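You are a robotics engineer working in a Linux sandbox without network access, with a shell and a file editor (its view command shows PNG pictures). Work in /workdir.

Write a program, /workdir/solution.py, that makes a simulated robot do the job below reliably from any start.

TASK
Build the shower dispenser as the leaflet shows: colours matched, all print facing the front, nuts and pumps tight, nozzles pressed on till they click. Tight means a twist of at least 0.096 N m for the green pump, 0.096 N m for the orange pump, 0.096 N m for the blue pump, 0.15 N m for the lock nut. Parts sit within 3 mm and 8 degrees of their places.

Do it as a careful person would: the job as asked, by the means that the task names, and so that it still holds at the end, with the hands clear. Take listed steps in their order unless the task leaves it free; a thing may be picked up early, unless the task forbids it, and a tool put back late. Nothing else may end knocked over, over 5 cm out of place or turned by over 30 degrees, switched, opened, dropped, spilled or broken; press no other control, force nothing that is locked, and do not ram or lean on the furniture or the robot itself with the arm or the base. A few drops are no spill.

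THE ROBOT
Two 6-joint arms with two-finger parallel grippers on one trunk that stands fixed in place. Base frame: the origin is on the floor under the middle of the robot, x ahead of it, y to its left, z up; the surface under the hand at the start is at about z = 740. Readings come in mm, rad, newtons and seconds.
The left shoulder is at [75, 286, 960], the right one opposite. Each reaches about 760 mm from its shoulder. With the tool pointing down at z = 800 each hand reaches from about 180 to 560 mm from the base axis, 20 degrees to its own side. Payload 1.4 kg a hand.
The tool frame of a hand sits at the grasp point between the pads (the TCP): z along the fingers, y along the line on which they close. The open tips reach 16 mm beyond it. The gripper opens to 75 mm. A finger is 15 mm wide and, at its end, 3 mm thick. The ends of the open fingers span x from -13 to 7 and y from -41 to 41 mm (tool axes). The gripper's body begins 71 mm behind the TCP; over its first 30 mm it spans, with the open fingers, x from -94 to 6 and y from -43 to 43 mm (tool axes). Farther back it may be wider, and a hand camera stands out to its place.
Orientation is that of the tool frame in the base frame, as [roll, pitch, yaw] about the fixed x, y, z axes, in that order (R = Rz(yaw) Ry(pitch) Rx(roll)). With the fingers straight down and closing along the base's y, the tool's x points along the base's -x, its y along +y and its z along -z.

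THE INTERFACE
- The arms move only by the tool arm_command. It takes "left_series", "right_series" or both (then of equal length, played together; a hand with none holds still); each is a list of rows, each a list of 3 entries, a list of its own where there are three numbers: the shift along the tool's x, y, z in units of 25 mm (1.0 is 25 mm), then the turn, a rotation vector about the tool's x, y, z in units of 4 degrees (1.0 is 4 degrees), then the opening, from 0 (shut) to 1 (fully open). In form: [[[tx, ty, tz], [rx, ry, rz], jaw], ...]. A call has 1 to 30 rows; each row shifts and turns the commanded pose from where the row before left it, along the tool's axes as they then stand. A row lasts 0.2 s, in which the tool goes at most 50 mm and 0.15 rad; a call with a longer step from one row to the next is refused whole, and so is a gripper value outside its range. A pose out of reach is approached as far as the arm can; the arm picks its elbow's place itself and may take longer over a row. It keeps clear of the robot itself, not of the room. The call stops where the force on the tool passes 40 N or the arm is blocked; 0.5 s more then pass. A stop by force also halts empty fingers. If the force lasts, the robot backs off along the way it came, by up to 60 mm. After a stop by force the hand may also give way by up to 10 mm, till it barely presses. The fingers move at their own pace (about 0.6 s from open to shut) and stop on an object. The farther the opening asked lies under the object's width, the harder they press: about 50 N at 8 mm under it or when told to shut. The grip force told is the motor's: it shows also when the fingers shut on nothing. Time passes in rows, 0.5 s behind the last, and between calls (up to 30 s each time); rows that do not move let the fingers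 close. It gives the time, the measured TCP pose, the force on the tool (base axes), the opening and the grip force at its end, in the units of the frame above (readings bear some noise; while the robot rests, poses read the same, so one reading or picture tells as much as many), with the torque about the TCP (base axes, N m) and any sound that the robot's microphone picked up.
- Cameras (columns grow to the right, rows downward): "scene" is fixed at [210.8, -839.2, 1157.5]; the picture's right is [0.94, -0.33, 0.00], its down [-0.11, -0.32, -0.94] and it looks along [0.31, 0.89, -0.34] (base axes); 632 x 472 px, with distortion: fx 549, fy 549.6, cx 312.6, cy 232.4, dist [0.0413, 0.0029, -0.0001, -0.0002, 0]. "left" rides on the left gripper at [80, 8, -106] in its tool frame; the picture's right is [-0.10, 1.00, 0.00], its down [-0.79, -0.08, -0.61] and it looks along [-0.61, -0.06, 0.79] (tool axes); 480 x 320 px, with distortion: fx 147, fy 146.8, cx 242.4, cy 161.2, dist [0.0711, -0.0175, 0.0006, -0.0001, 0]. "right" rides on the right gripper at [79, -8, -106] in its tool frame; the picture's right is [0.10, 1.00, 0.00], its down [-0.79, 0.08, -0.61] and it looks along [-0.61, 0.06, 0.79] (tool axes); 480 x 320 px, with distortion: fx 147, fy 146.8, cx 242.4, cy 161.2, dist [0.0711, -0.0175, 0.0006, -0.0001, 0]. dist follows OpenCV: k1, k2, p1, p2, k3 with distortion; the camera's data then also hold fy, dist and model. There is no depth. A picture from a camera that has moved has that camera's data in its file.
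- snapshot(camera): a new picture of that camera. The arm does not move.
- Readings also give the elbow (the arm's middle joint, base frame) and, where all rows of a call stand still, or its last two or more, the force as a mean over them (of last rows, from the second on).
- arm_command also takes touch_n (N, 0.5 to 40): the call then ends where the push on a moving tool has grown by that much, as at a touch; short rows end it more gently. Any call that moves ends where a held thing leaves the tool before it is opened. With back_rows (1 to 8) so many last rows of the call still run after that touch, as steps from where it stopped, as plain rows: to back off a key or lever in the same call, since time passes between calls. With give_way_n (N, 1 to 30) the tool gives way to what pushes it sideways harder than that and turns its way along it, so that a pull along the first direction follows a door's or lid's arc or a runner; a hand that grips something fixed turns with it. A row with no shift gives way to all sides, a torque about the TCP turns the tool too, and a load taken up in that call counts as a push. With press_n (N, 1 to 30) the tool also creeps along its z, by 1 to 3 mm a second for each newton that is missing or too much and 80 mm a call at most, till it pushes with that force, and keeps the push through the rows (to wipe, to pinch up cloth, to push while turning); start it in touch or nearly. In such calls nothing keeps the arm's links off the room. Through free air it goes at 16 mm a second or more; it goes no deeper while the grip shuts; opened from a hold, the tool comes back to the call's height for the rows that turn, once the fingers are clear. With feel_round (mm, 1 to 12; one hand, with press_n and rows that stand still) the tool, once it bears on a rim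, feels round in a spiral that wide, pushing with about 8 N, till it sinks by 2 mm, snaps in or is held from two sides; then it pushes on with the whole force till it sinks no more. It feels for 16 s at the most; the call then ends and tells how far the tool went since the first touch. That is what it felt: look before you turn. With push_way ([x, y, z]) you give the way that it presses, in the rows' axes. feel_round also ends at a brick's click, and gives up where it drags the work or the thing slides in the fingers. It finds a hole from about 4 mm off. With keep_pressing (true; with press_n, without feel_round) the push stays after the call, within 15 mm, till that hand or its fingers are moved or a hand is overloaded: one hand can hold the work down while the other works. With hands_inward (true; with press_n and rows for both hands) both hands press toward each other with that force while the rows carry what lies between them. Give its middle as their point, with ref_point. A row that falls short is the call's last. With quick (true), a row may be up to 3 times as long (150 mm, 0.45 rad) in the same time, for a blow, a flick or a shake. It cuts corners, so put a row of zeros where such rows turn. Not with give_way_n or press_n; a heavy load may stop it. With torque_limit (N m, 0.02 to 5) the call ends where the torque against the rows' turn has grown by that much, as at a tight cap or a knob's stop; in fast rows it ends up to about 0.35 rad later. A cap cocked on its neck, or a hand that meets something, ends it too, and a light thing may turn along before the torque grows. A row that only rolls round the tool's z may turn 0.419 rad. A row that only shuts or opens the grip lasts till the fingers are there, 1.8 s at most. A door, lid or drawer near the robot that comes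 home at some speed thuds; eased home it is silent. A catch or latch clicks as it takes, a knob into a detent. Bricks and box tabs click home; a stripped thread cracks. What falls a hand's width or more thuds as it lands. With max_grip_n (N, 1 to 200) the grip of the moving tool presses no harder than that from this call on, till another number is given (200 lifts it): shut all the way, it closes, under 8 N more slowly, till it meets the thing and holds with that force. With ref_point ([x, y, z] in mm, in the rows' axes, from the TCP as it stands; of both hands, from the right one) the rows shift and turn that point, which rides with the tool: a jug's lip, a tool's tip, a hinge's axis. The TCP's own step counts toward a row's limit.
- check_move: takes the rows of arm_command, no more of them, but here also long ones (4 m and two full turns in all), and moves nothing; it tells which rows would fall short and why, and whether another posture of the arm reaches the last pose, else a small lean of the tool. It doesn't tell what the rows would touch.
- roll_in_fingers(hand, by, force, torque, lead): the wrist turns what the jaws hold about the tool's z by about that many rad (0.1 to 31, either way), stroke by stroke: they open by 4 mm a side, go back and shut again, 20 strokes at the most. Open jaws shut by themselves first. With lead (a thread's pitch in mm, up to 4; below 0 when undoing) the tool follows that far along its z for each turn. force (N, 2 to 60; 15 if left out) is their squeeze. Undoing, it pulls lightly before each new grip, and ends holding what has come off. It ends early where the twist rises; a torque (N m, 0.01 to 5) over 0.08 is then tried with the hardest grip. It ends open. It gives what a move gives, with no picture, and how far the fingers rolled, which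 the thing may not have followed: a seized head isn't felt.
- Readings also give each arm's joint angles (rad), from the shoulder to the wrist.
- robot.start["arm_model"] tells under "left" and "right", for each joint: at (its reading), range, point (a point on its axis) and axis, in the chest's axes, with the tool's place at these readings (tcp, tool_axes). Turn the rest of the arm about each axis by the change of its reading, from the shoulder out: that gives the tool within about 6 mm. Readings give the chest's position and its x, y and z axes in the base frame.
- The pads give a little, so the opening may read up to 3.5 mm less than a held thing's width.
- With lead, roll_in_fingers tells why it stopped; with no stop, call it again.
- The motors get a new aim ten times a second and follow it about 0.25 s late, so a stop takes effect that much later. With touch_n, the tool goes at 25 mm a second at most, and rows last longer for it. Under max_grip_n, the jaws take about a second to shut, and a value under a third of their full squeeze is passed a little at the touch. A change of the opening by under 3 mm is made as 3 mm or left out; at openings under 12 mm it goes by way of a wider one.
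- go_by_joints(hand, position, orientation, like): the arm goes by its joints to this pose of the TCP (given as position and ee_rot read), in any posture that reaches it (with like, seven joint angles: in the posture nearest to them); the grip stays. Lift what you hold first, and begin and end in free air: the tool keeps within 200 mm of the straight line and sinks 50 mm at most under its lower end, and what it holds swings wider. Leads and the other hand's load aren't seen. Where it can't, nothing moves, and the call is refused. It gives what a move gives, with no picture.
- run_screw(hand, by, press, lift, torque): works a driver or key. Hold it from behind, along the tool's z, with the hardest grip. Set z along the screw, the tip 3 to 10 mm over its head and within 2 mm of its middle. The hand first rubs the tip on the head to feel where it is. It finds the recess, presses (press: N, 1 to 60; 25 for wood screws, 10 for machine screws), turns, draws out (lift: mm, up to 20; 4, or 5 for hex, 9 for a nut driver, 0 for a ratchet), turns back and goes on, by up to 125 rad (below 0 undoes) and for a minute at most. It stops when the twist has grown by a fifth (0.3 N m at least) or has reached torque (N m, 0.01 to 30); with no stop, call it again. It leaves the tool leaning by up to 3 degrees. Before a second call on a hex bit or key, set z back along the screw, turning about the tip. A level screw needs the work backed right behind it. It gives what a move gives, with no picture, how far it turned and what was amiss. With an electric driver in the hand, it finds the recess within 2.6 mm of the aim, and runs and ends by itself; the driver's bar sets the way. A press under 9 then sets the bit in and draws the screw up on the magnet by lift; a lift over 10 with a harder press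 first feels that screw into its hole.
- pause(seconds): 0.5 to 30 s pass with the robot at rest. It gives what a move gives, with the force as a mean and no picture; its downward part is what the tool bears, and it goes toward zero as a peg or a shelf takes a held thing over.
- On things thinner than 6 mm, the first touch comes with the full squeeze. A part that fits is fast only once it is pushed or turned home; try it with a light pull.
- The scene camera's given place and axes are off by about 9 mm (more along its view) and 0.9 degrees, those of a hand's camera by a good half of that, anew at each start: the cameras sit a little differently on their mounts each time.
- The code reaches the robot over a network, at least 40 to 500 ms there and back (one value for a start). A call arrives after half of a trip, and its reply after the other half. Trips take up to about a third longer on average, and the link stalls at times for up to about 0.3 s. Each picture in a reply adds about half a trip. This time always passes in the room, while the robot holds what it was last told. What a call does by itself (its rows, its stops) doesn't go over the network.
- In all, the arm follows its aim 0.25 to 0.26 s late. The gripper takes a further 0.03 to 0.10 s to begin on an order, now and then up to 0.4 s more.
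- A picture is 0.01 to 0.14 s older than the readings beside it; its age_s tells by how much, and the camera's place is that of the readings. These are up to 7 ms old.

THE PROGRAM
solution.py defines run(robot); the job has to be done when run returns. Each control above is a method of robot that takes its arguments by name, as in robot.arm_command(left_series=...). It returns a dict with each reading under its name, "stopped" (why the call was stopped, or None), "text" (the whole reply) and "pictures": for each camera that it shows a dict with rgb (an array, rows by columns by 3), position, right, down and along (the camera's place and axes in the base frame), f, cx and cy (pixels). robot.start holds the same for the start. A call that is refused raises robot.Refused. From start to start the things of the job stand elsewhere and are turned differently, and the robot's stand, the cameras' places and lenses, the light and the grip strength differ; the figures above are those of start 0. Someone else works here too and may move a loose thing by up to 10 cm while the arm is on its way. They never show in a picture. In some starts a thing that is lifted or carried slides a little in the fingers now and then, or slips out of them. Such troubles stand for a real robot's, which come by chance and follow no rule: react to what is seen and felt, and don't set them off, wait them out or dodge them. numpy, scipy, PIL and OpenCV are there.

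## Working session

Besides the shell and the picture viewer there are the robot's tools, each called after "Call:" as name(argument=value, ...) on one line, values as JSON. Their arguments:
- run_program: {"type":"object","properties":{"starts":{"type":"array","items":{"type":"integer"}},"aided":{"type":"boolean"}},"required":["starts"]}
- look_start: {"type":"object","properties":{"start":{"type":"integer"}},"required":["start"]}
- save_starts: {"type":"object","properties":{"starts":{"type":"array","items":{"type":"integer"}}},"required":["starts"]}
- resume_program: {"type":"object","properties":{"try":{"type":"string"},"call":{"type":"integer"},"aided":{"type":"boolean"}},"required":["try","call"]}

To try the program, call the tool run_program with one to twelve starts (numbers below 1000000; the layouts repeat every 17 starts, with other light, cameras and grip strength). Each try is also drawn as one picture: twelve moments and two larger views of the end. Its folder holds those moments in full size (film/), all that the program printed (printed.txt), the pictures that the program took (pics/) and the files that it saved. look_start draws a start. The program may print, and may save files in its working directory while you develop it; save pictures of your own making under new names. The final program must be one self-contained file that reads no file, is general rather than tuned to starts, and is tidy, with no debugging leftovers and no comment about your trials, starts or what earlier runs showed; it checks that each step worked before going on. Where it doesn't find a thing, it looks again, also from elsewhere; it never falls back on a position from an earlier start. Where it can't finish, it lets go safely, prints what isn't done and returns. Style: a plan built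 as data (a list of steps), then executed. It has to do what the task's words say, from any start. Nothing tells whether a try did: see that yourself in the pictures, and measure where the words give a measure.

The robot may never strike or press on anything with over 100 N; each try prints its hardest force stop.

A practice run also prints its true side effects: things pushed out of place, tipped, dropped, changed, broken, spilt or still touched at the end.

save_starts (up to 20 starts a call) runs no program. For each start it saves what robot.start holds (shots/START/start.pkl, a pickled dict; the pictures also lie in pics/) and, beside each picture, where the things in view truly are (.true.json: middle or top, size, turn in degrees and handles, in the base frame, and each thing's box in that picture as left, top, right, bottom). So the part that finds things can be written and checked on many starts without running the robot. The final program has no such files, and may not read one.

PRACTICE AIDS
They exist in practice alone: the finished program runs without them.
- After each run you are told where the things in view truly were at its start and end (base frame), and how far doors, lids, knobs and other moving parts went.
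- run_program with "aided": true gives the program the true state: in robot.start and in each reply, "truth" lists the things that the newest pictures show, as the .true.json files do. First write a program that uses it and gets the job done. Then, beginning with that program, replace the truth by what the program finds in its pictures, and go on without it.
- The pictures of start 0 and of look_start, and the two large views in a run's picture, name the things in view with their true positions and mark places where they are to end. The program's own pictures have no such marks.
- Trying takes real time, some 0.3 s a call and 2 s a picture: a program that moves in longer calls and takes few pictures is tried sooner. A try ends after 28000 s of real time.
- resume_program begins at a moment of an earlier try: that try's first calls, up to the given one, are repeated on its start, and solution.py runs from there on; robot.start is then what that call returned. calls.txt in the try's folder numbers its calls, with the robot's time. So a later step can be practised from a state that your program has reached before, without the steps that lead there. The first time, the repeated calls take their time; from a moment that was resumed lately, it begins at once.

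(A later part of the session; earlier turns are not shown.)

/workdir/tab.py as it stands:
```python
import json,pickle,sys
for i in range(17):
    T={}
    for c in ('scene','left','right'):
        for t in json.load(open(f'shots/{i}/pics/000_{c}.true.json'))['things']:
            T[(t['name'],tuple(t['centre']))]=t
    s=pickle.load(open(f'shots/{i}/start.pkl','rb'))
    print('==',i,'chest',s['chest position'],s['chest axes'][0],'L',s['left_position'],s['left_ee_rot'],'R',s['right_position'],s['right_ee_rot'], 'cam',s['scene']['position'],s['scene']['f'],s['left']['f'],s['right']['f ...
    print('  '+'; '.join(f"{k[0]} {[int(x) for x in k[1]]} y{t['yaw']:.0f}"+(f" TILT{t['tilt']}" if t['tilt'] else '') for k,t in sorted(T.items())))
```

```bash
cd /workdir; sed -i "s/s\['scene'\]/s['pictures']['scene']/g; s/s\['left'\]/s['pictures']['left']/g; s/s\['right'\]/s['pictures']['right']/g" tab.py; python3 tab.py
```

```text
== 0 chest [0.0, 0.2, 959.9] [1.0, -0.0002, 0.0] L [264.1, 72.9, 1008.7] [3.141, 0.007, 3.138] R [347.9, -235.0, 1008.9] [3.131, 0.007, -3.141] cam [ 210.8 -839.2 1157.5] 549.0 147.0 147.0
  blue flask [300, 276, 805] y62; blue nameplate [400, 230, 758] y-90; blue nozzle [485, -191, 749] y54; blue pump [555, -320, 817] y-90; dispenser stand [494, -27, 806] y118; green flask [272, 368, 805] y-168; green nameplate [400, 155, 758] y-90; green nozzle [463, -318, 749] y-90; green pump [555, -375, 817] y-90; lock bar [325, -50, 753] y-90; lock nut [354, -227, 748] y-84; lock nut [405, -246, 748] y-120; orange flask [558, 228, 805] y85; orange nameplate [400, 305, 758] y-90; orange nozzle [473, -382, 749] y-128; orange pump [555, -265, 817] y-90
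== 1 chest [-0.1, 0.0, 960.0] [1.0, 0.0, 0.0] L [306.0, 301.7, 1007.4] [3.133, 0.002, 3.14] R [257.3, -355.5, 1007.8] [3.14, 0.002, -3.133] cam [  43.6 -772.6 1947.1] 631.2 147.0 147.0
  blue flask [527, 4, 805] y-170; blue nameplate [350, 130, 758] y-90; blue nozzle [384, -343, 749] y-86; blue pump [505, -420, 817] y-90; dispenser stand [417, -165, 806] y-76; green flask [554, -209, 805] y7; green nameplate [350, 55, 758] y-90; green nozzle [304, -366, 749] y-94; green pump [505, -475, 817] y-90; lock bar [275, -150, 753] y-90; lock nut [230, -377, 748] y-113; lock nut [283, -305, 748] y-117; orange flask [240, 94, 805] y19; orange nameplate [350, 205, 758] y-90; orange nozzle [387, -435, 749] y-98; orange pump [505, -365, 817] y-90
== 2 chest [-0.1, -0.2, 959.9] [1.0, -0.0002, 0.0] L [264.2, 66.3, 1009.4] [-3.131, 0.0, 3.138] R [246.4, -481.6, 1006.5] [-3.133, -0.003, 3.14] cam [  90.5 -474.7 1681.4] 631.2 147.0 147.0
  blue flask [590, -113, 805] y-97; blue nameplate [400, 280, 758] y-90; blue nozzle [463, -212, 749] y-101; blue pump [555, -270, 817] y-90; dispenser stand [479, 7, 806] y77; green flask [640, 275, 805] y37; green nameplate [400, 205, 758] y-90; green nozzle [387, -165, 749] y71; green pump [555, -325, 817] y-90; lock bar [327, 3, 753] y-91; lock nut [314, -186, 748] y-124; lock nut [391, -321, 748] y-95; orange flask [615, 142, 805] y-66; orange nameplate [400, 355, 758] y-90; orange nozzle [450, -278, 749] y-59; orange pump [555, -215, 817] y-90
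== 3 chest [-0.1, 0.0, 960.1] [1.0, -0.0002, 0.0] L [267.2, 60.9, 1008.8] [-3.14, 0.009, 3.14] R [323.6, -224.7, 1008.3] [3.134, 0.0, 3.14] cam [   60.3 -1476.9  1781.9] 631.2 147.0 147.0
  blue flask [291, 171, 805] y-113; blue nameplate [400, 180, 758] y-90; blue nozzle [483, -331, 749] y-85; blue pump [555, -370, 817] y-90; dispenser stand [512, -106, 806] y97; green flask [528, 136, 805] y19; green nameplate [400, 105, 758] y-90; green nozzle [347, -353, 749] y-112; green pump [555, -425, 817] y-90; lock bar [325, -100, 753] y-90; lock nut [275, -351, 748] y-118; lock nut [413, -217, 748] y179; orange flask [331, 280, 805] y97; orange nameplate [400, 255, 758] y-90; orange nozzle [350, -452, 749] y31; orange pump [555, -315, 817] y-90
== 4 chest [0.1, -0.1, 960.1] [1.0, -0.0002, 0.0] L [269.7, 36.6, 1008.9] [3.133, -0.002, 3.134] R [314.1, -236.3, 1008.3] [3.133, -0.004, -3.14] cam [ -49.5 -771.7 1459.2] 546.1 147.0 147.0
  blue flask [409, -203, 805] y-149; blue nameplate [350, 130, 758] y-90; blue nozzle [521, -245, 749] y-108; blue pump [505, -420, 817] y-90; dispenser stand [471, -92, 806] y-2; green flask [560, 220, 805] y-104; green nameplate [350, 55, 758] y-90; green nozzle [340, -417, 749] y162; green pump [505, -475, 817] y-90; lock bar [275, -150, 753] y-90; lock nut [424, -303, 748] y143; lock nut [471, -298, 748] y-70; orange flask [279, 198, 805] y135; orange nameplate [350, 205, 758] y-90; orange nozzle [416, -473, 749] y62; orange pump [505, -365, 817] y-90
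== 5 chest [-0.1, 0.0, 960.0] [1.0, -0.0002, 0.0] L [260.1, 83.6, 1008.3] [3.138, 0.004, 3.138] R [321.2, -225.0, 1007.9] [3.138, -0.014, -3.142] cam [ 315.   707.  1499.8] 407.9 147.0 147.0
  blue flask [351, 400, 805] y-31; blue nameplate [400, 230, 758] y-90; blue nozzle [339, -210, 749] y-105; blue pump [555, -320, 817] y-90; dispenser stand [534, -89, 806] y177; green flask [270, 159, 805] y-9; green nameplate [400, 155, 758] y-90; green nozzle [463, -325, 749] y-109; green pump [555, -375, 817] y-90; lock bar [325, -50, 753] y-90; lock nut [409, -227, 748] y-84; lock nut [472, -215, 748] y133; orange flask [605, 214, 805] y-17; orange nameplate [400, 305, 758] y-90; orange nozzle [387, -380, 749] y-105; orange pump [555, -265, 817] y-90
== 6 chest [-0.1, -0.0, 960.1] [1.0, -0.0002, 0.0] L [279.3, 440.7, 1005.5] [3.131, 0.001, -3.138] R [324.9, -223.5, 1008.4] [3.136, 0.0, 3.141] cam [ -81.  -907.  1573.8] 631.2 147.0 147.0
  blue flask [479, 219, 805] y95; blue nameplate [400, 230, 758] y-90; blue nozzle [460, -260, 749] y-90; blue pump [555, -320, 817] y-90; dispenser stand [546, -35, 806] y114; green flask [659, 268, 805] y167; green nameplate [400, 155, 758] y-90; green nozzle [437, -213, 749] y-80; green pump [555, -375, 817] y-90; lock bar [328, -49, 753] y-89; lock nut [351, -251, 748] y-78; lock nut [399, -167, 748] y-10; orange flask [570, 260, 805] y-120; orange nameplate [400, 305, 758] y-90; orange nozzle [478, -304, 749] y-75; orange pump [555, -265, 817] y-90
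== 7 chest [0.2, 0.0, 959.9] [1.0, 0.0, 0.0] L [306.9, 300.3, 1004.4] [3.135, -0.002, 3.133] R [286.4, -408.5, 1007.9] [3.134, 0.004, 3.138] cam [ 153.8  -64.4 1818.9] 534.0 147.0 147.0
  blue flask [282, 288, 805] y-174; blue nameplate [350, 130, 758] y-90; blue nozzle [382, -335, 749] y-62; blue pump [505, -420, 817] y-90; dispenser stand [442, -193, 806] y160; green flask [413, -30, 805] y80; green nameplate [350, 55, 758] y-90; green nozzle [450, -310, 749] y-70; green pump [505, -475, 817] y-90; lock bar [275, -150, 753] y-90; lock nut [215, -363, 748] y-71; lock nut [261, -327, 748] y-75; orange flask [347, -24, 805] y-88; orange nameplate [350, 205, 758] y-90; orange nozzle [331, -504, 749] y42; orange pump [505, -365, 817] y-90
== 8 chest [-0.0, 0.1, 959.9] [1.0, 0.0, 0.0] L [290.3, 162.2, 1008.4] [-3.135, -0.002, 3.138] R [274.5, -445.6, 1007.2] [-3.128, 0.0, 3.138] cam [-114.4  584.4 1981.7] 581.4 147.0 147.0
  blue flask [594, 324, 805] y173; blue nameplate [450, 330, 758] y-90; blue nozzle [438, -102, 749] y-86; blue pump [605, -220, 817] y-90; dispenser stand [574, 77, 806] y62; green flask [750, 353, 805] y162; green nameplate [450, 255, 758] y-90; green nozzle [450, -206, 749] y-20; green pump [605, -275, 817] y-90; lock bar [375, 50, 753] y-90; lock nut [338, -185, 748] y-2; lock nut [447, -42, 748] y-59; orange flask [333, 388, 805] y-90; orange nameplate [450, 405, 758] y-90; orange nozzle [511, -282, 749] y-94; orange pump [605, -165, 817] y-90
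== 9 chest [-0.0, -0.2, 959.7] [1.0, -0.0002, 0.0] L [289.4, 167.5, 1030.6] [3.138, 0.004, 3.138] R [260.7, -77.7, 1009.1] [3.131, 0.0, -3.138] cam [ 152.7  813.6 1507.2] 441.9 147.0 147.0
  blue flask [505, 461, 805] y103; blue nameplate [350, 330, 758] y-90; blue nozzle [526, -49, 749] y-12; blue pump [505, -220, 817] y-90; dispenser stand [453, 64, 806] y14; green flask [448, 256, 805] y-45; green nameplate [350, 255, 758] y-90; green nozzle [338, -246, 749] y-103; green pump [505, -275, 817] y-90; lock bar [275, 50, 753] y-90; lock nut [360, -155, 748] y-123; lock nut [374, -91, 748] y-105; orange flask [358, 512, 805] y177; orange nameplate [350, 405, 758] y-90; orange nozzle [404, -293, 749] y-126; orange pump [505, -165, 817] y-90
== 10 chest [-0.1, -0.2, 960.0] [1.0, -0.0002, 0.0] L [276.7, 441.9, 1006.1] [3.129, -0.002, -3.14] R [245.6, -482.7, 1006.0] [-3.128, -0.001, 3.135] cam [ 251.2  536.1 1677.4] 444.5 147.0 147.0
  blue flask [494, 169, 805] y179; blue nameplate [400, 230, 758] y-90; blue nozzle [458, -204, 749] y-88; blue pump [555, -320, 817] y-90; dispenser stand [554, -16, 806] y-126; green flask [483, 263, 805] y-114; green nameplate [400, 155, 758] y-90; green nozzle [384, -342, 749] y-66; green pump [555, -375, 817] y-90; lock bar [325, -50, 753] y-90; lock nut [368, -238, 748] y-97; lock nut [511, -172, 748] y-95; orange flask [527, 372, 805] y-82; orange nameplate [400, 305, 758] y-90; orange nozzle [467, -313, 749] y128; orange pump [555, -265, 817] y-90
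== 11 chest [0.1, -0.0, 960.0] [1.0, -0.0002, 0.0] L [271.5, 35.0, 1009.3] [-3.14, 0.008, 3.138] R [315.9, -235.0, 1008.5] [3.133, 0.0, 3.139] cam [  19.3 -927.3 1777. ] 598.1 147.0 147.0
  blue flask [419, 123, 805] y85; blue nameplate [300, 180, 758] y-90; blue nozzle [322, -291, 749] y-162; blue pump [455, -370, 817] y-90; dispenser stand [439, -151, 806] y165; green flask [458, 4, 805] y28; green nameplate [300, 105, 758] y-90; green nozzle [370, -369, 749] y-88; green pump [455, -425, 817] y-90; lock bar [225, -100, 753] y-90; lock nut [255, -278, 748] y-64; lock nut [300, -363, 748] y-110; orange flask [559, 324, 805] y-73; orange nameplate [300, 255, 758] y-90; orange nozzle [365, -465, 749] y-106; orange pump [455, -315, 817] y-90
== 12 chest [0.1, 0.0, 959.9] [1.0, -0.0002, 0.0] L [289.2, 418.8, 1005.7] [3.135, -0.007, -3.138] R [227.3, -498.8, 1009.3] [-3.126, 0.01, 3.141] cam [ 177.6 -622.8 1639.2] 465.4 147.0 147.0
  blue flask [361, 119, 805] y134; blue nameplate [450, 230, 758] y-90; blue nozzle [498, -280, 749] y-107; blue pump [605, -320, 817] y-90; dispenser stand [579, -64, 806] y-162; green flask [591, 248, 805] y-73; green nameplate [450, 155, 758] y-90; green nozzle [426, -310, 749] y-114; green pump [605, -375, 817] y-90; lock bar [375, -50, 753] y-90; lock nut [441, -373, 748] y-103; lock nut [473, -215, 748] y-160; orange flask [371, 211, 805] y8; orange nameplate [450, 305, 758] y-90; orange nozzle [516, -341, 749] y-117; orange pump [605, -265, 817] y-90
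== 13 chest [0.2, 0.0, 959.9] [1.0, -0.0002, 0.0] L [269.1, 52.4, 1009.1] [-3.136, 0.01, 3.138] R [325.1, -294.9, 1008.5] [3.136, 0.009, -3.135] cam [ -23.1 -883.7 1207.4] 546.2 147.0 147.0
  blue flask [335, -192, 805] y-111; blue nameplate [300, 180, 758] y-90; blue nozzle [394, -259, 749] y-57; blue pump [455, -370, 817] y-90; dispenser stand [469, -44, 806] y90; green flask [404, 150, 805] y-48; green nameplate [300, 105, 758] y-90; green nozzle [345, -365, 749] y-62; green pump [455, -425, 817] y-90; lock bar [225, -100, 753] y-90; lock nut [229, -271, 748] y-122; lock nut [292, -312, 748] y132; orange flask [232, 195, 805] y136; orange nameplate [300, 255, 758] y-90; orange nozzle [256, -459, 749] y-94; orange pump [455, -315, 817] y-90
== 14 chest [0.1, 0.0, 959.9] [1.0, -0.0002, 0.0] L [299.7, 147.5, 1008.6] [-3.142, 0.003, 3.14] R [309.7, -126.8, 1008.5] [-3.138, 0.009, -3.138] cam [ 203.9 -627.  1391.6] 578.2 147.0 147.0
  blue flask [235, 422, 805] y31; blue nameplate [350, 330, 758] y-90; blue nozzle [350, -124, 749] y-76; blue pump [505, -220, 817] y-90; dispenser stand [489, 62, 806] y171; green flask [491, 192, 805] y-152; green nameplate [350, 255, 758] y-90; green nozzle [334, -195, 749] y-177; green pump [505, -275, 817] y-90; lock bar [275, 50, 753] y-90; lock nut [246, -104, 748] y-97; lock nut [445, -40, 748] y-39; orange flask [519, 277, 805] y13; orange nameplate [350, 405, 758] y-90; orange nozzle [383, -262, 749] y-71; orange pump [505, -165, 817] y-90
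== 15 chest [0.1, 0.1, 960.0] [1.0, 0.0, 0.0] L [268.0, 45.8, 1009.4] [-3.129, 0.0, 3.138] R [269.5, -289.5, 1007.6] [-3.134, 0.0, 3.142] cam [-146.3  678.3 1735.6] 631.2 147.0 147.0
  blue flask [354, -172, 805] y13; blue nameplate [302, 154, 758] y-90 TILT9; blue nozzle [319, -238, 749] y-63; blue pump [455, -370, 817] y-90; dispenser stand [503, -16, 806] y-87; green flask [277, 215, 782] y146 TILT71; green nameplate [300, 83, 758] y-90; green nozzle [346, -382, 749] y-71; green pump [455, -425, 817] y-90; lock bar [225, -100, 753] y-90; lock nut [244, -416, 748] y82; lock nut [283, -286, 748] y-98; orange flask [373, 123, 805] y75; orange nameplate [302, 254, 758] y-90 TILT9; orange nozzle [280, -465, 749] y-106; orange pump [455, -315, 817] y-90
== 16 chest [0.1, -0.0, 960.0] [1.0, -0.0002, 0.0] L [271.5, 37.8, 1009.0] [-3.14, 0.009, 3.138] R [308.2, -246.5, 1008.2] [3.136, 0.005, 3.14] cam [ 133.4 -711.4 1348.1] 579.2 147.0 147.0
  blue flask [452, 330, 805] y-28; blue nameplate [350, 230, 758] y-90; blue nozzle [522, -179, 749] y88; blue pump [505, -320, 817] y-90; dispenser stand [371, -42, 806] y-93; green flask [240, 227, 805] y-165; green nameplate [350, 155, 758] y-90; green nozzle [438, -222, 749] y-97; green pump [505, -375, 817] y-90; lock bar [275, -50, 753] y-90; lock nut [236, -226, 748] y-110; lock nut [319, -231, 748] y-125; orange flask [549, 60, 805] y164; orange nameplate [350, 305, 758] y-90; orange nozzle [314, -314, 749] y-55; orange pump [505, -265, 817] y-90
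```

View /workdir/runs/002_start15/pics/000_scene.png

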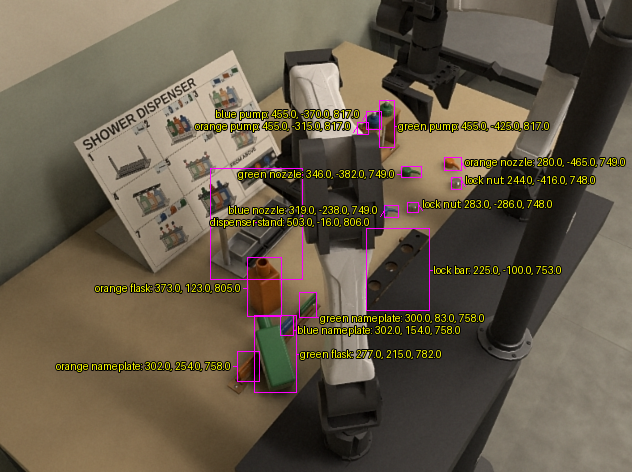

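```bash
cd /workdir; cat > solution.py <<'E'
import numpy as np, pickle, os, time, sys
from scipy.spatial.transform import Rotation as Rot
LOG=[]
def pose(r,h):
    return np.array(r[h+'_position']), Rot.from_euler('xyz',r[h+'_ee_rot']).as_matrix()
def rows(p0,R0,p1,R1,jaw,step=40,ang=0.12):
    rv=Rot.from_matrix(R0.T@R1).as_rotvec()
    n=int(max(1,np.ceil(np.linalg.norm(p1-p0)/step),np.ceil(np.linalg.norm(rv)/ang)))
    out=[];R=R0
    for i in range(n):
        out.append([list(R.T@(p1-p0)/n/25),list(np.degrees(rv/n)/4),jaw])
        R=R@Rot.from_rotvec(rv/n).as_matrix()
    return out
def down(yaw=0,pitch=0):
    return Rot.from_euler('z',yaw,degrees=True).as_matrix()@Rot.from_euler('y',-pitch,degrees=True).as_matrix()@np.diag([-1.,1,-1])
def run(robot):
    print(os.getcwd(),os.listdir('.'),os.path.exists('/workdir/tab.py'),os.cpu_count(),sys.version, [a for a in dir(robot) if a[0]!='_'])
    r=robot.start
    print(r.get('truth'))
    cmd={h:pose(r,h) for h in('left','right')}
    def go(h,p,R,jaw=1,**k):
        p=np.array(p,float)
        t=time.time()
        r=robot.arm_command(**{h+'_series':rows(*cmd[h],p,R,jaw)},**k)
        cmd[h]=(p,R)
        q,Q=pose(r,h)
        print(h,p,'err',(q-p).round(1),np.degrees(Rot.from_matrix(Q@R.T).as_rotvec()).round(1),r['stopped'],list(r['pictures']),r['t'],round(time.time()-t,1),r[h+'_wrist_force'])
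        LOG.append(r)
        return r
    r=go('left',*cmd['left']); print(r['text']); print(r.keys())
    r=go('left',*cmd['left'])
    r=go('left',[400,100,1000],down())
    r=go('left',*cmd['left'])
    r=robot.snapshot(camera='left'); print(r['text']); LOG.append(r)
    r=robot.pause(seconds=0.5); print(r['text']); LOG.append(r)
    print(robot.check_move(left_series=rows(*cmd['left'],np.array([640,100,1000.]),down(0,20),1))['text'])
    r=go('left',[620,100,1000],down(0,20))
    r=go('left',[660,50,1000],down(0,20))
    r=robot.snapshot(camera='left'); LOG.append(r)
    pickle.dump(LOG,open('log.pkl','wb'))
E
```

```text
(no output)
```

Call:
run_program(starts=[0], aided=true)

```text
start 0: the program ran to its end; ended at 7 s after 10 calls; force stops 0; side effects: none; picture: runs/003_start0/film.png
truly, at the start (base frame, mm): dispenser stand middle [494.0, -27.0, 806.0], turned 118.0 degrees; green flask middle [272.0, 368.0, 805.0], turned -168.0 degrees; green nameplate middle [400.0, 155.0, 758.0], turned -90.0 degrees; orange flask middle [558.0, 228.0, 805.0], turned 85.0 degrees; orange nameplate middle [400.0, 305.0, 758.0], turned -90.0 degrees; blue flask middle [300.0, 276.0, 805.0], turned 62.0 degrees; blue nameplate middle [400.0, 230.0, 758.0], turned -90.0 degrees; lock bar middle [325.0, -50.0, 753.0], turned -90.0 degrees; green pump middle [555.0, -375.0, 817.0], turned -90.0 degrees; green nozzle middle [463.0, -318.0, 749.0], turned -90.0 degrees; orange pump middle [555.0, -265.0, 817.0], turned -90.0 degrees; orange nozzle middle [473.0, -382.0, 749.0], turned -128.0 degrees; blue pump middle [555.0, -320.0, 817.0], turned -90.0 degrees; blue nozzle middle [485.0, -191.0, 749.0], turned 54.0 degrees; lock nut middle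 [354.0, -227.0, 748.0], turned -84.0 degrees; lock nut middle [405.0, -246.0, 748.0], turned -120.0 degrees
truly, at the end (base frame, mm): dispenser stand middle [494.0, -27.0, 806.0], turned 118.0 degrees; green flask middle [272.0, 368.0, 805.0], turned -168.0 degrees; green nameplate middle [400.0, 155.0, 758.0], turned -90.0 degrees; orange flask middle [558.0, 228.0, 805.0], turned 85.0 degrees; orange nameplate middle [400.0, 305.0, 758.0], turned -90.0 degrees; blue flask middle [300.0, 276.0, 805.0], turned 62.0 degrees; blue nameplate middle [400.0, 230.0, 758.0], turned -90.0 degrees; lock bar middle [325.0, -50.0, 753.0], turned -90.0 degrees; green pump middle [555.0, -375.0, 817.0], turned -90.0 degrees; green nozzle middle [463.0, -318.0, 749.0], turned -90.0 degrees; orange pump middle [555.0, -265.0, 817.0], turned -90.0 degrees; orange nozzle middle [473.0, -382.0, 749.0], turned -128.0 degrees; blue pump middle [555.0, -320.0, 817.0], turned -90.0 degrees; blue nozzle middle [485.0, -191.0, 749.0], turned 54.0 degrees; lock nut middle [354.0, -227.0, 748.0], turned -84.0 degrees; lock nut middle [405.0, -246.0, 748.0], turned -120.0 degrees
[348.0, -235.0, 1008.9]
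right_ee_rot: [3.131, 0.007, -3.141]
right_wrist_force: [0.2, -0.1, -0.1]
right_mean force: [0.33, 0.1, -0.36]
right_wrist_torque: [-0.01, 0.03, 0.0]
right_opening: 75.0
right_finger_force: 0.1
right_joint angles: [0.188, 0.255, 0.0, 1.421, 1.457, 1.562, 0.188]
right_elbow: [145.0, -284.0, 1215.0]
left joints allow a turn about the tool's z of: [2.967, -1.222]
chest position: [0.0, 0.2, 959.9]
chest axes: [[1.0, 0.0, 0.0], [0.0, 1.0, 0.0], [0.0, 0.0, 1.0]]
dict_keys(['stopped', 'text', 't', 'left_position', 'left_ee_rot', 'left_wrist_force', 'left_mean force', 'left_wrist_torque', 'left_opening', 'left_finger_force', 'left_joint angles', 'left_elbow', 'right_position', 'right_ee_rot', 'right_wrist_force', 'right_mean force', 'right_wrist_torque', 'right_opening', 'right_finger_force', 'right_joint angles', 'right_elbow', "left joints allow a turn about the tool's z of", 'chest position', 'chest axes', 'truth', 'pictures'])
left [ 264.1   72.9 1008.7] err [0.1 0.1 0. ] [0. 0. 0.] None [] 1.6 1.2 [0.8, -1.2, -0.2]
left [ 400.  100. 1000.] err [-35.3  -8.8  -0.4] [-0.3 -1.   0.2] None [] 3.1 2.3 [0.5, -0.5, 0.7]
left [ 400.  100. 1000.] err [-35.5  -8.8  -0.5] [-0.3 -0.9  0.1] None [] 4.0 1.6 [-1.0, 0.3, -0.5]
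taken
t: 5.3
left_position: [364.5, 91.2, 999.4]
left_ee_rot: [-3.137, 0.016, -3.14]
left_wrist_force: [-1.1, -0.5, -0.6]
left_mean force: [-0.84, 0.08, -0.09]
left_wrist_torque: [-0.01, -0.04, -0.01]
left_opening: 75.0
left_finger_force: 0.1
left_joint angles: [0.541, 0.541, 0.0, 1.054, 1.531, 1.574, 0.543]
left_elbow: [194.1, 220.1, 1185.9]
right_position: [348.0, -235.1, 1008.9]
right_ee_rot: [3.131, 0.007, -3.141]
right_wrist_force: [0.8, -0.7, -0.5]
right_mean force: [0.25, 0.14, -0.05]
right_wrist_torque: [0.01, -0.02, -0.01]
right_opening: 75.0
right_finger_force: 0.1
right_joint angles: [0.188, 0.255, 0.0, 1.421, 1.457, 1.562, 0.188]
right_elbow: [145.0, -284.0, 1215.0]
chest position: [0.0, 0.2, 959.9]
chest axes: [[1.0, 0.0, 0.0], [0.0, 1.0, 0.0], [0.0, 0.0, 1.0]]
left hand would fall short: row 1, 2, 3, 4, 5, 6 (row 1: joint 4 at its end (1 is at the shoulder); short by 21.0 mm and 0.017 rad; no clear posture reaches the last pose from here; it does with the tool turned by [0.0, -0.524, 0.0] rad about the base axes)
left [ 620.  100. 1000.] err [-233.1   -8.7   -0.7] [-0.8 16.9  0.2] None [] 6.2 1.6 [-3.2, 1.3, -2.4]
left [ 660.   50. 1000.] err [-266.3   35.3   -4.4] [-1.  16.6 -0.1] None [] 7.0 1.6 [-2.7, 1.6, -2.3]
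```

```bash
cd /workdir; ls -R runs/003_start0 | head -40; head -c 2500 runs/003_start0/printed.txt; cat runs/003_start0/calls.txt
```

```text
runs/003_start0:
calls.txt
film
film.png
log.pkl
pics
printed.txt
solution.py

runs/003_start0/film:
00_0s.png
01_0s.png
02_0s.png
03_5s.png
04_5s.png
05_5s.png
06_5s.png
07_5s.png
08_5s.png
09_7s.png
10_7s.png
11_7s.png

runs/003_start0/pics:
000_left.json
000_left.png
000_right.json
000_right.png
000_scene.json
000_scene.png
005_left.json
005_left.png
011_left.json
011_left.png
/workdir/runs/003_start0 ['.link', 'solution.py', 'printed.txt', 'pics'] True 2 3.13.15 (main, Aug  5 2026, 12:25:43) [GCC 15.3.0] ['Refused', 'start']
[{'name': 'dispenser stand', 'centre': [494.0, -27.0, 806.0], 'size': [240.0, 88.0, 132.0], 'yaw': 118.0, 'tilt': 0, 'foot_top_z': [740.0, 871.0]}, {'name': 'green flask', 'centre': [272.0, 368.0, 805.0], 'size': [46.0, 46.0, 130.0], 'yaw': -168.0, 'tilt': 0, 'foot_top_z': [740.0, 870.0]}, {'name': 'green nameplate', 'centre': [400.0, 155.0, 758.0], 'size': [50.0, 4.0, 28.0], 'yaw': -90.0, 'tilt': 0, 'foot_top_z': [744.0, 772.0]}, {'name': 'orange flask', 'centre': [558.0, 228.0, 805.0], 'size': [46.0, 46.0, 130.0], 'yaw': 85.0, 'tilt': 0, 'foot_top_z': [740.0, 870.0]}, {'name': 'orange nameplate', 'centre': [400.0, 305.0, 758.0], 'size': [50.0, 4.0, 28.0], 'yaw': -90.0, 'tilt': 0, 'foot_top_z': [744.0, 772.0]}, {'name': 'blue flask', 'centre': [300.0, 276.0, 805.0], 'size': [46.0, 46.0, 130.0], 'yaw': 62.0, 'tilt': 0, 'foot_top_z': [740.0, 870.0]}, {'name': 'blue nameplate', 'centre': [400.0, 230.0, 758.0], 'size': [50.0, 4.0, 28.0], 'yaw': -90.0, 'tilt': 0, 'foot_top_z': [744.0, 772.0]}, {'name': 'lock bar', 'centre': [325.0, -50.0, 753.0], 'size': [240.0, 40.0, 6.0], 'yaw': -90.0, 'tilt': 0, 'foot_top_z':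 [750.0, 756.0]}, {'name': 'green pump', 'centre': [555.0, -375.0, 817.0], 'size': [32.0, 32.0, 134.0], 'yaw': -90.0, 'tilt': 0, 'foot_top_z': [750.0, 884.0]}, {'name': 'green nozzle', 'centre': [463.0, -318.0, 749.0], 'size': [22.0, 45.0, 19.0], 'yaw': -90.0, 'tilt': 0, 'foot_top_z': [740.0, 759.0]}, {'name': 'orange pump', 'centre': [555.0, -265.0, 817.0], 'size': [32.0, 32.0, 134.0], 'yaw': -90.0, 'tilt': 0, 'foot_top_z': [750.0, 884.0]}, {'name': 'orange nozzle', 'centre': [473.0, -382.0, 749.0], 'size': [22.0, 45.0, 19.0], 'yaw': -128.0, 'tilt': 0, 'foot_top_z': [740.0, 759.0]}, {'name': 'blue pump', 'centre': [555.0, -320.0, 817.0], 'size': [32.0, 32.0, 134.0], 'yaw': -90.0, 'tilt': 0, 'foot_top_z': [750.0, 884.0]}, {'name': 'blue nozzle', 'centre': [485.0, -191.0, 749.0], 'size': [22.0, 45.0, 19.0], 'yaw': 54.0, 'tilt': 0, 'foot_top_z': [740.0, 759.0]}, {'name': 'lock nut', 'centre': [354.0, -227.0, 748.0], 'size': [22.0, 22.0, 16.0], 'yaw': -84.0, 'tilt': 0, 'foot_top_z': [740.0, 756.0]}, {'name': 'lock nut', 'centre': [405.0, -246.0, 748.0], 'size': [22.0, 22.0, 16.0], 'yaw': -120.0, 'tilt': 0, 'foot_top_z': [740.0, 756.0]}]
left [ 264.1   72.9 1008.7] err [0.1 0.1 0. ] [0. 0. 0.] None [] 0.8 1.1 0.8 s arm_command
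2 1.6 s arm_command
3 3.1 s arm_command
4 4.0 s arm_command
5 4.1 s snapshot
6 5.3 s pause
7 5.4 s check_move
8 6.2 s arm_command
9 7.0 s arm_command
10 7.1 s snapshot
```

View /workdir/runs/003_start0/film.png

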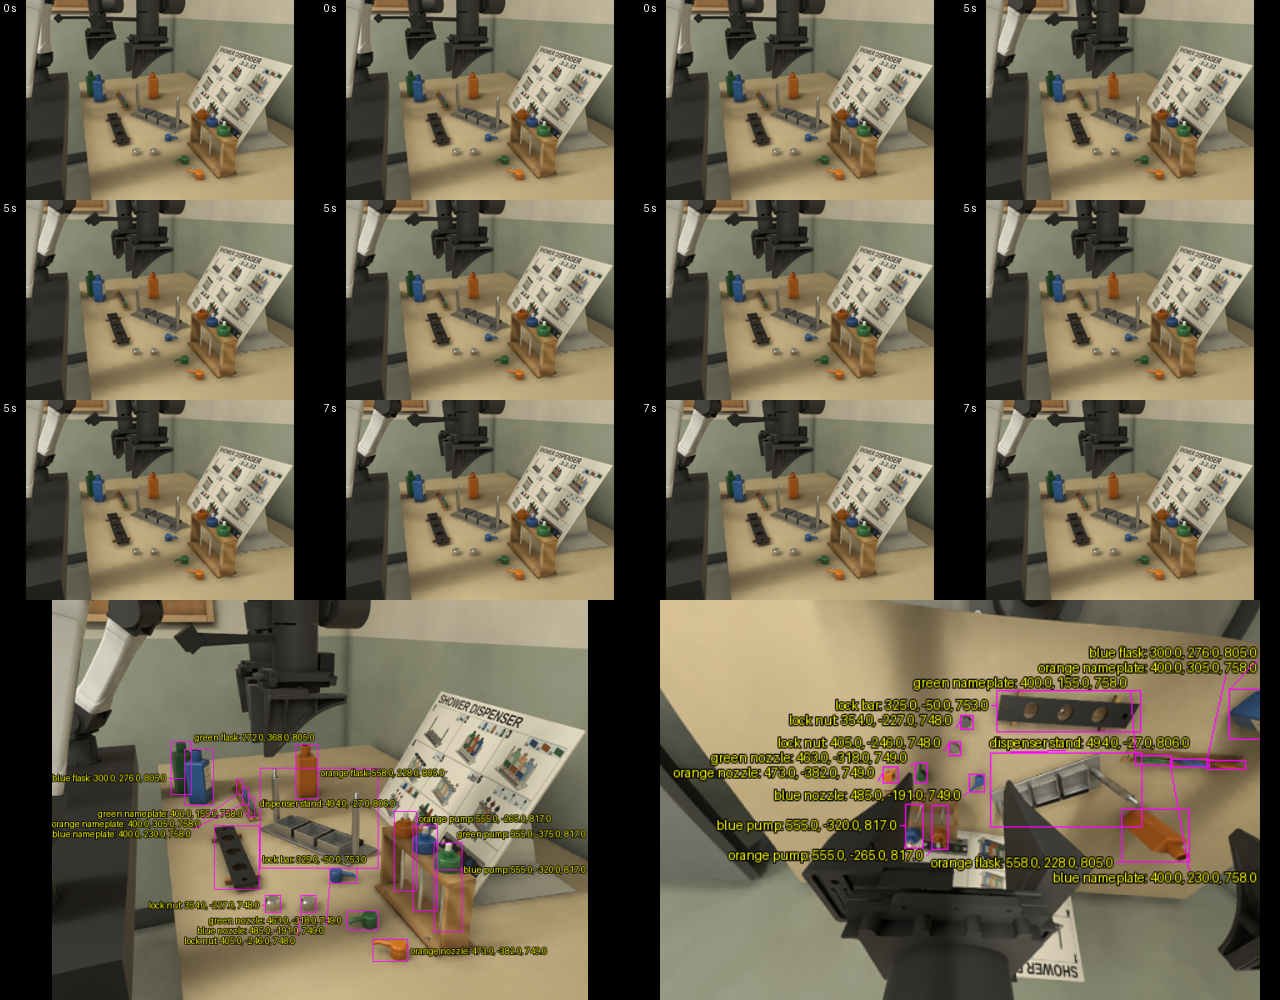

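```bash
cd /workdir; cat > kin0.py <<'E'
import numpy as np, pickle
from scipy.spatial.transform import Rotation as Rot
def rot(a,t):
    a=np.asarray(a,float);a=a/np.linalg.norm(a)
    K=np.array([[0,-a[2],a[1]],[a[2],0,-a[0]],[-a[1],a[0],0]])
    return np.eye(3)+np.sin(t)*K+(1-np.cos(t))*K@K
class Arm:
    def __init__(s,start,h):
        m=start['arm_model'][h];J=[0,1,3,4,5,6]
        s.at=np.array(m['at'])[J];s.rng=np.array(m['range'])[J]
        s.pt=np.array(m['point'])[J]+[0,0,960];s.ax=np.array(m['axis'])[J]
        s.tcp=np.array(m['tcp'])+[0,0,960];s.R=np.array(m['tool_axes']).T
    def fk(s,q,full=False):
        R=np.eye(3);t=np.zeros(3);P=[];A=[]
        for i in range(6):
            P.append(R@s.pt[i]+t);A.append(R@s.ax[i])
            r=rot(s.ax[i],q[i]-s.at[i]);t=t+R@(s.pt[i]-r@s.pt[i]);R=R@r
        if full: return R@s.tcp+t,R@s.R,np.array(P),np.array(A)
        return R@s.tcp+t,R@s.R
    def ik(s,p,R,q=None):
        q=s.at.copy() if q is None else q.copy()
        for it in range(60):
            a,B,P,A=s.fk(q,True)
            e=np.r_[(p-a)/200,Rot.from_matrix(R@B.T).as_rotvec()]
            if np.abs(e).max()<1e-4: return q
            J=np.vstack([np.cross(A,a-P).T/200,A.T])
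            d=J.T@np.linalg.solve(J@J.T+1e-4*np.eye(6),e)
            q=q+d*min(1,0.4/np.abs(d).max())
        return None
def down(yaw=0,pitch=0):
    return Rot.from_euler('z',yaw,degrees=True).as_matrix()@Rot.from_euler('y',-pitch,degrees=True).as_matrix()@np.diag([-1.,1,-1])
if __name__=='__main__':
    np.set_printoptions(precision=3,suppress=True,linewidth=200)
    S=pickle.load(open('shots/0/start.pkl','rb'))
    for h in('left','right'):
        A=Arm(S,h)
        p,R,P,X=A.fk(np.array([0,0,np.pi/2,np.pi/2,np.pi/2,0]),True);print(p,R,P,X,sep='\n')
    L=pickle.load(open('runs/003_start0/log.pkl','rb'))
    A=Arm(S,'left')
    for r in L:
        q=np.array(r['left_joint angles'])[[0,1,3,4,5,6]];print(A.fk(q)[0]-r['left_position'])
    for pitch in(0,5,10,20,30,45):
      print('pitch',pitch)
      for z in(750,800,850,870,890,910,950,980,1000,1030):
        ok=[]
        for x in range(100,760,10):
            q=A.ik(np.array([60+x,300,z]),down(0,pitch))
            if q is not None and (q>A.rng[:,0]).all() and (q<A.rng[:,1]).all(): ok.append(x)
        print(' ',z,(ok[0],ok[-1]) if ok else None,end='')
      print()
E
python3 kin0.py
```

```text
[ 281.016  300.007 1043.653]
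[[-1.  0. -0.]
 [ 0.  1. -0.]
 [ 0. -0. -1.]]
[[  60.     300.     919.1  ]
 [  80.026  299.953  960.   ]
 [  79.959  299.966 1224.018]
 [ 325.057  299.992 1284.033]
 [ 364.513  299.978 1210.025]
 [ 324.987  299.999 1174.731]]
[[ 0.  0. -1.]
 [ 0.  1.  0.]
 [ 0.  1. -0.]
 [ 0.  1. -0.]
 [ 1. -0. -0.]
 [ 0.  0.  1.]]
[ 281.044 -300.025 1043.663]
[[-1. -0. -0.]
 [ 0.  1.  0.]
 [ 0.  0. -1.]]
[[  60.    -300.     919.1  ]
 [  79.965 -299.957  960.   ]
 [  80.042 -299.989 1224.033]
 [ 325.056 -300.042 1284.004]
 [ 364.491 -299.976 1209.985]
 [ 325.058 -300.016 1174.699]]
[[ 0.  0.  1.]
 [ 0.  1.  0.]
 [ 0.  1. -0.]
 [ 0.  1.  0.]
 [-1.  0.  0.]
 [-0.  0. -1.]]
[-0.207  0.118 -0.325]
[-0.207  0.118 -0.325]
[ 0.052 -0.26   0.435]
[-0.094  0.035 -0.096]Traceback (most recent call last):
  File "/workdir/kin0.py", line 41, in <module>
    q=np.array(r['left_joint angles'])[[0,1,3,4,5,6]];print(A.fk(q)[0]-r['left_position'])
               ~^^^^^^^^^^^^^^^^^^^^^
KeyError: 'left_joint angles'
```

```bash
cd /workdir; sed -i "s/    for r in L:/    for r in [r for r in L if 'left_joint angles' in r]:/" kin0.py; python3 kin0.py | tail -14; python3 -c "
import pickle
L=pickle.load(open('runs/003_start0/log.pkl','rb'));print(L[4].keys())"
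```

```text
[ 0.268  0.029 -0.423]
[ 0.349 -0.102 -0.295]
pitch 0
  750 (100, 490)  800 (100, 480)  850 (100, 470)  870 (100, 460)  890 (100, 450)  910 (100, 440)  950 (100, 410)  980 (100, 380)  1000 (100, 350)  1030 (180, 270)
pitch 5
  750 (100, 510)  800 (100, 500)  850 (100, 490)  870 (100, 490)  890 (100, 480)  910 (100, 470)  950 (100, 440)  980 (100, 420)  1000 (100, 390)  1030 (130, 340)
pitch 10
  750 (100, 530)  800 (100, 520)  850 (100, 510)  870 (100, 510)  890 (100, 500)  910 (100, 490)  950 (100, 470)  980 (100, 450)  1000 (100, 430)  1030 (110, 390)
pitch 20
  750 (140, 570)  800 (100, 570)  850 (100, 560)  870 (100, 550)  890 (100, 540)  910 (100, 540)  950 (100, 520)  980 (100, 500)  1000 (100, 490)  1030 (100, 470)
pitch 30
  750 (190, 610)  800 (150, 610)  850 (100, 600)  870 (100, 590)  890 (100, 590)  910 (100, 580)  950 (100, 560)  980 (100, 550)  1000 (100, 540)  1030 (100, 520)
pitch 45
  750 (250, 670)  800 (240, 670)  850 (140, 660)  870 (130, 660)  890 (120, 650)  910 (110, 650)  950 (100, 630)  980 (100, 620)  1000 (100, 610)  1030 (100, 590)
dict_keys(['stopped', 'text', 'taken', 'truth', 'pictures'])
```

```bash
cd /workdir; python3 -c "
import cv2,numpy as np
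C={2:[(404,29),(606,161),(492,308),(336,172)],16:[(370,-5),(571,85),(465,254),(330,150)],7:[(165,-20),(405,-8),(397,112),(203,135)]}
for i,c in C.items():
    im=cv2.imread(f'shots/{i}/pics/000_scene.png')
    H=cv2.getPerspectiveTransform(np.float32(c),np.float32([(20,20),(1380,20),(1380,1080),(20,1080)]))
    cv2.imwrite(f'v/l{i}.png',cv2.warpPerspective(im,H,(1400,1100),flags=cv2.INTER_LANCZOS4))
"
```

```text
(no output)
```

View /workdir/v/l2.png

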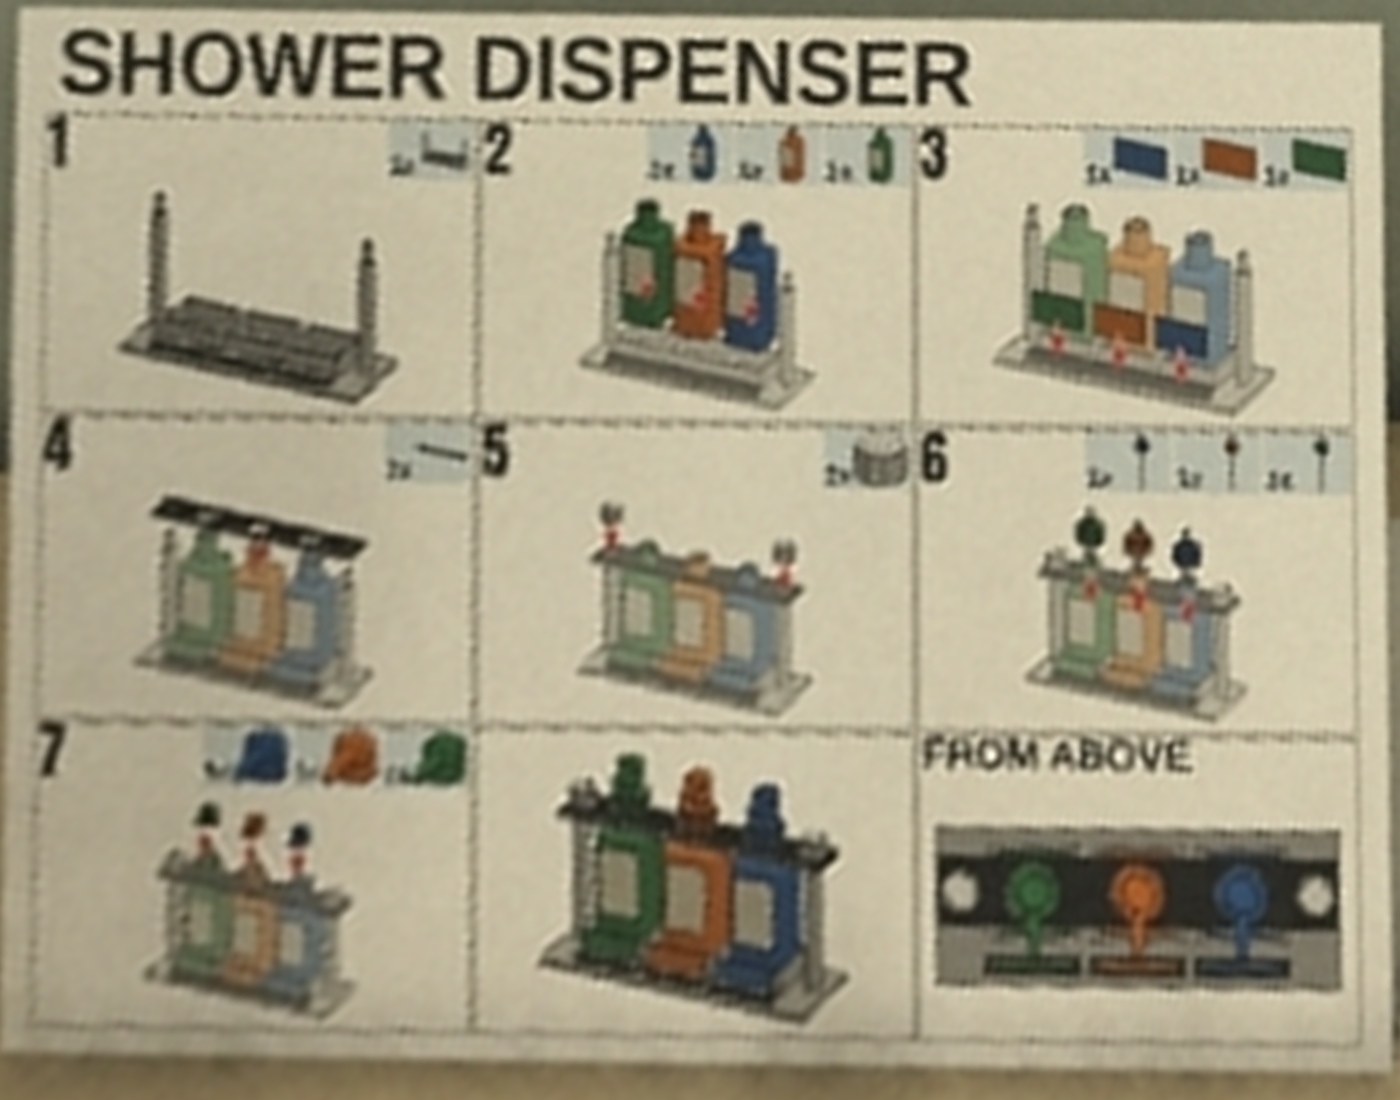

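```bash
cd /workdir; cat > dev0.py <<'E'
import numpy as np, pickle, time
from scipy.spatial.transform import Rotation as Rot
from kin0 import *
np.set_printoptions(precision=2,suppress=True,linewidth=200)
J6=[0,1,3,4,5,6]
def pose(r,h):
    return np.array(r[h+'_position']), Rot.from_euler('xyz',r[h+'_ee_rot']).as_matrix()
def rows(p0,R0,p1,R1,jaw,step=40,ang=0.12):
    rv=Rot.from_matrix(R0.T@R1).as_rotvec()
    n=int(max(1,np.ceil(np.linalg.norm(p1-p0)/step),np.ceil(np.linalg.norm(rv)/ang)))
    out=[];R=R0
    for i in range(n):
        out.append([[float(x) for x in R.T@(p1-p0)/n/25],[float(x) for x in np.degrees(rv/n)/4],jaw])
        R=R@Rot.from_rotvec(rv/n).as_matrix()
    return out
def ori(az,tilt,roll):
    "lean towards azimuth az by tilt, tool yaw roll (deg)"
    a=np.radians(az)
    return Rot.from_rotvec(np.radians(tilt)*np.array([np.sin(a),-np.cos(a),0])).as_matrix()@down(roll)
class Dev:
    def __init__(s,robot):
        s.r=robot;s.last=robot.start;s.log=[];s.jaw={h:min(1,robot.start[h+'_opening']/75) if robot.start[h+'_finger_force']<2 else 0 for h in('left','right')}
        S=pickle.load(open('/workdir/shots/0/start.pkl','rb'))
        s.arm={h:Arm(S,h) for h in('left','right')}
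    def call(s,name,**k):
        r=getattr(s.r,name)(**k)
        if 'left_position' in r: s.last=r
        return r
    def go(s,h,p,R,jaw=None,step=40,ang=0.12,fix=0,**k):
        if jaw is not None: s.jaw[h]=jaw
        p=np.array(p,float)
        for i in range(1+fix):
            rs=rows(*pose(s.last,h),p,R,s.jaw[h],step,ang)
            for j in range(0,len(rs),30):
                r=s.call('arm_command',**{h+'_series':rs[j:j+30]},**k)
            q,Q=pose(r,h)
            print(f"{r['t']:.1f}",h,p,'err',(q-p).round(1),np.degrees(Rot.from_matrix(Q@R.T).as_rotvec()).round(1),r['stopped'],'F',r[h+'_wrist_force'],'open',r[h+'_opening'],r[h+'_finger_force'],[l for l in r['text'].split('\n') if ':' not in l or 'sound' in l])
        return r
    def grip(s,h,jaw,**k):
        s.jaw[h]=jaw
        r=s.call('arm_command',**{h+'_series':[[[0,0,0],[0,0,0],jaw]]},**k)
        print('grip',r[h+'_opening'],r[h+'_finger_force'],r['stopped']);return r
    def snap(s,c,tag=''):
        r=s.r.snapshot(camera=c)
        s.log.append(dict(cam=c,pic=r['pictures'][c],read={k:v for k,v in s.last.items() if k!='pictures'},truth=r.get('truth'),tag=tag))
        pickle.dump(s.log,open('log.pkl','wb'))
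    def reach(s,h,p,roll,tilts=range(0,70,5)):
        b=np.array([60,300 if h=='left' else -300]);az=np.degrees(np.arctan2(p[1]-b[1],p[0]-b[0]))
        A=s.arm[h]
        for t in tilts:
            R=ori(az,t,roll);q=A.ik(np.array(p,float),R)
            if q is not None and (q>A.rng[:,0]+.05).all() and (q<A.rng[:,1]-.05).all(): return R
        raise ValueError(p)
E
cat > solution.py <<'E'
import sys; sys.path.insert(0,'/workdir')
from dev0 import *
def run(robot):
    d=Dev(robot)
    d.go('left',[300,300,1000],down())
    def look(h,p,roll,tilts=range(0,70,5)):
        d.go(h,p,d.reach(h,p,roll,tilts)); d.snap(h)
    look('right',[340,-50,900],0)
    look('right',[360,-50,800],0)
    look('right',[380,-235,790],0)
    look('right',[470,-330,800],0)
    look('right',[470,-330,920],0)
    look('right',[555,-320,920],0)
    look('right',[470,-100,930],28)
    look('right',[494,-27,920],28)
    look('right',[494,-27,830],28)
    look('right',[494,-27,930],28)
    look('right',[494,-27,930],110)
    look('right',[494,-27,900],118)
    d.go('right',[300,-300,980],down())
    look('left',[400,200,950],0)
    look('left',[400,155,800],0)
    look('left',[390,155,800],0,[30])
    look('left',[400,155,900],0)
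    look('left',[450,155,900],-90)
    look('left',[410,155,820],-90)
    look('left',[410,155,920],-90)
    look('left',[558,228,920],0)
    d.snap('scene')
E
```

```text
(no output)
```

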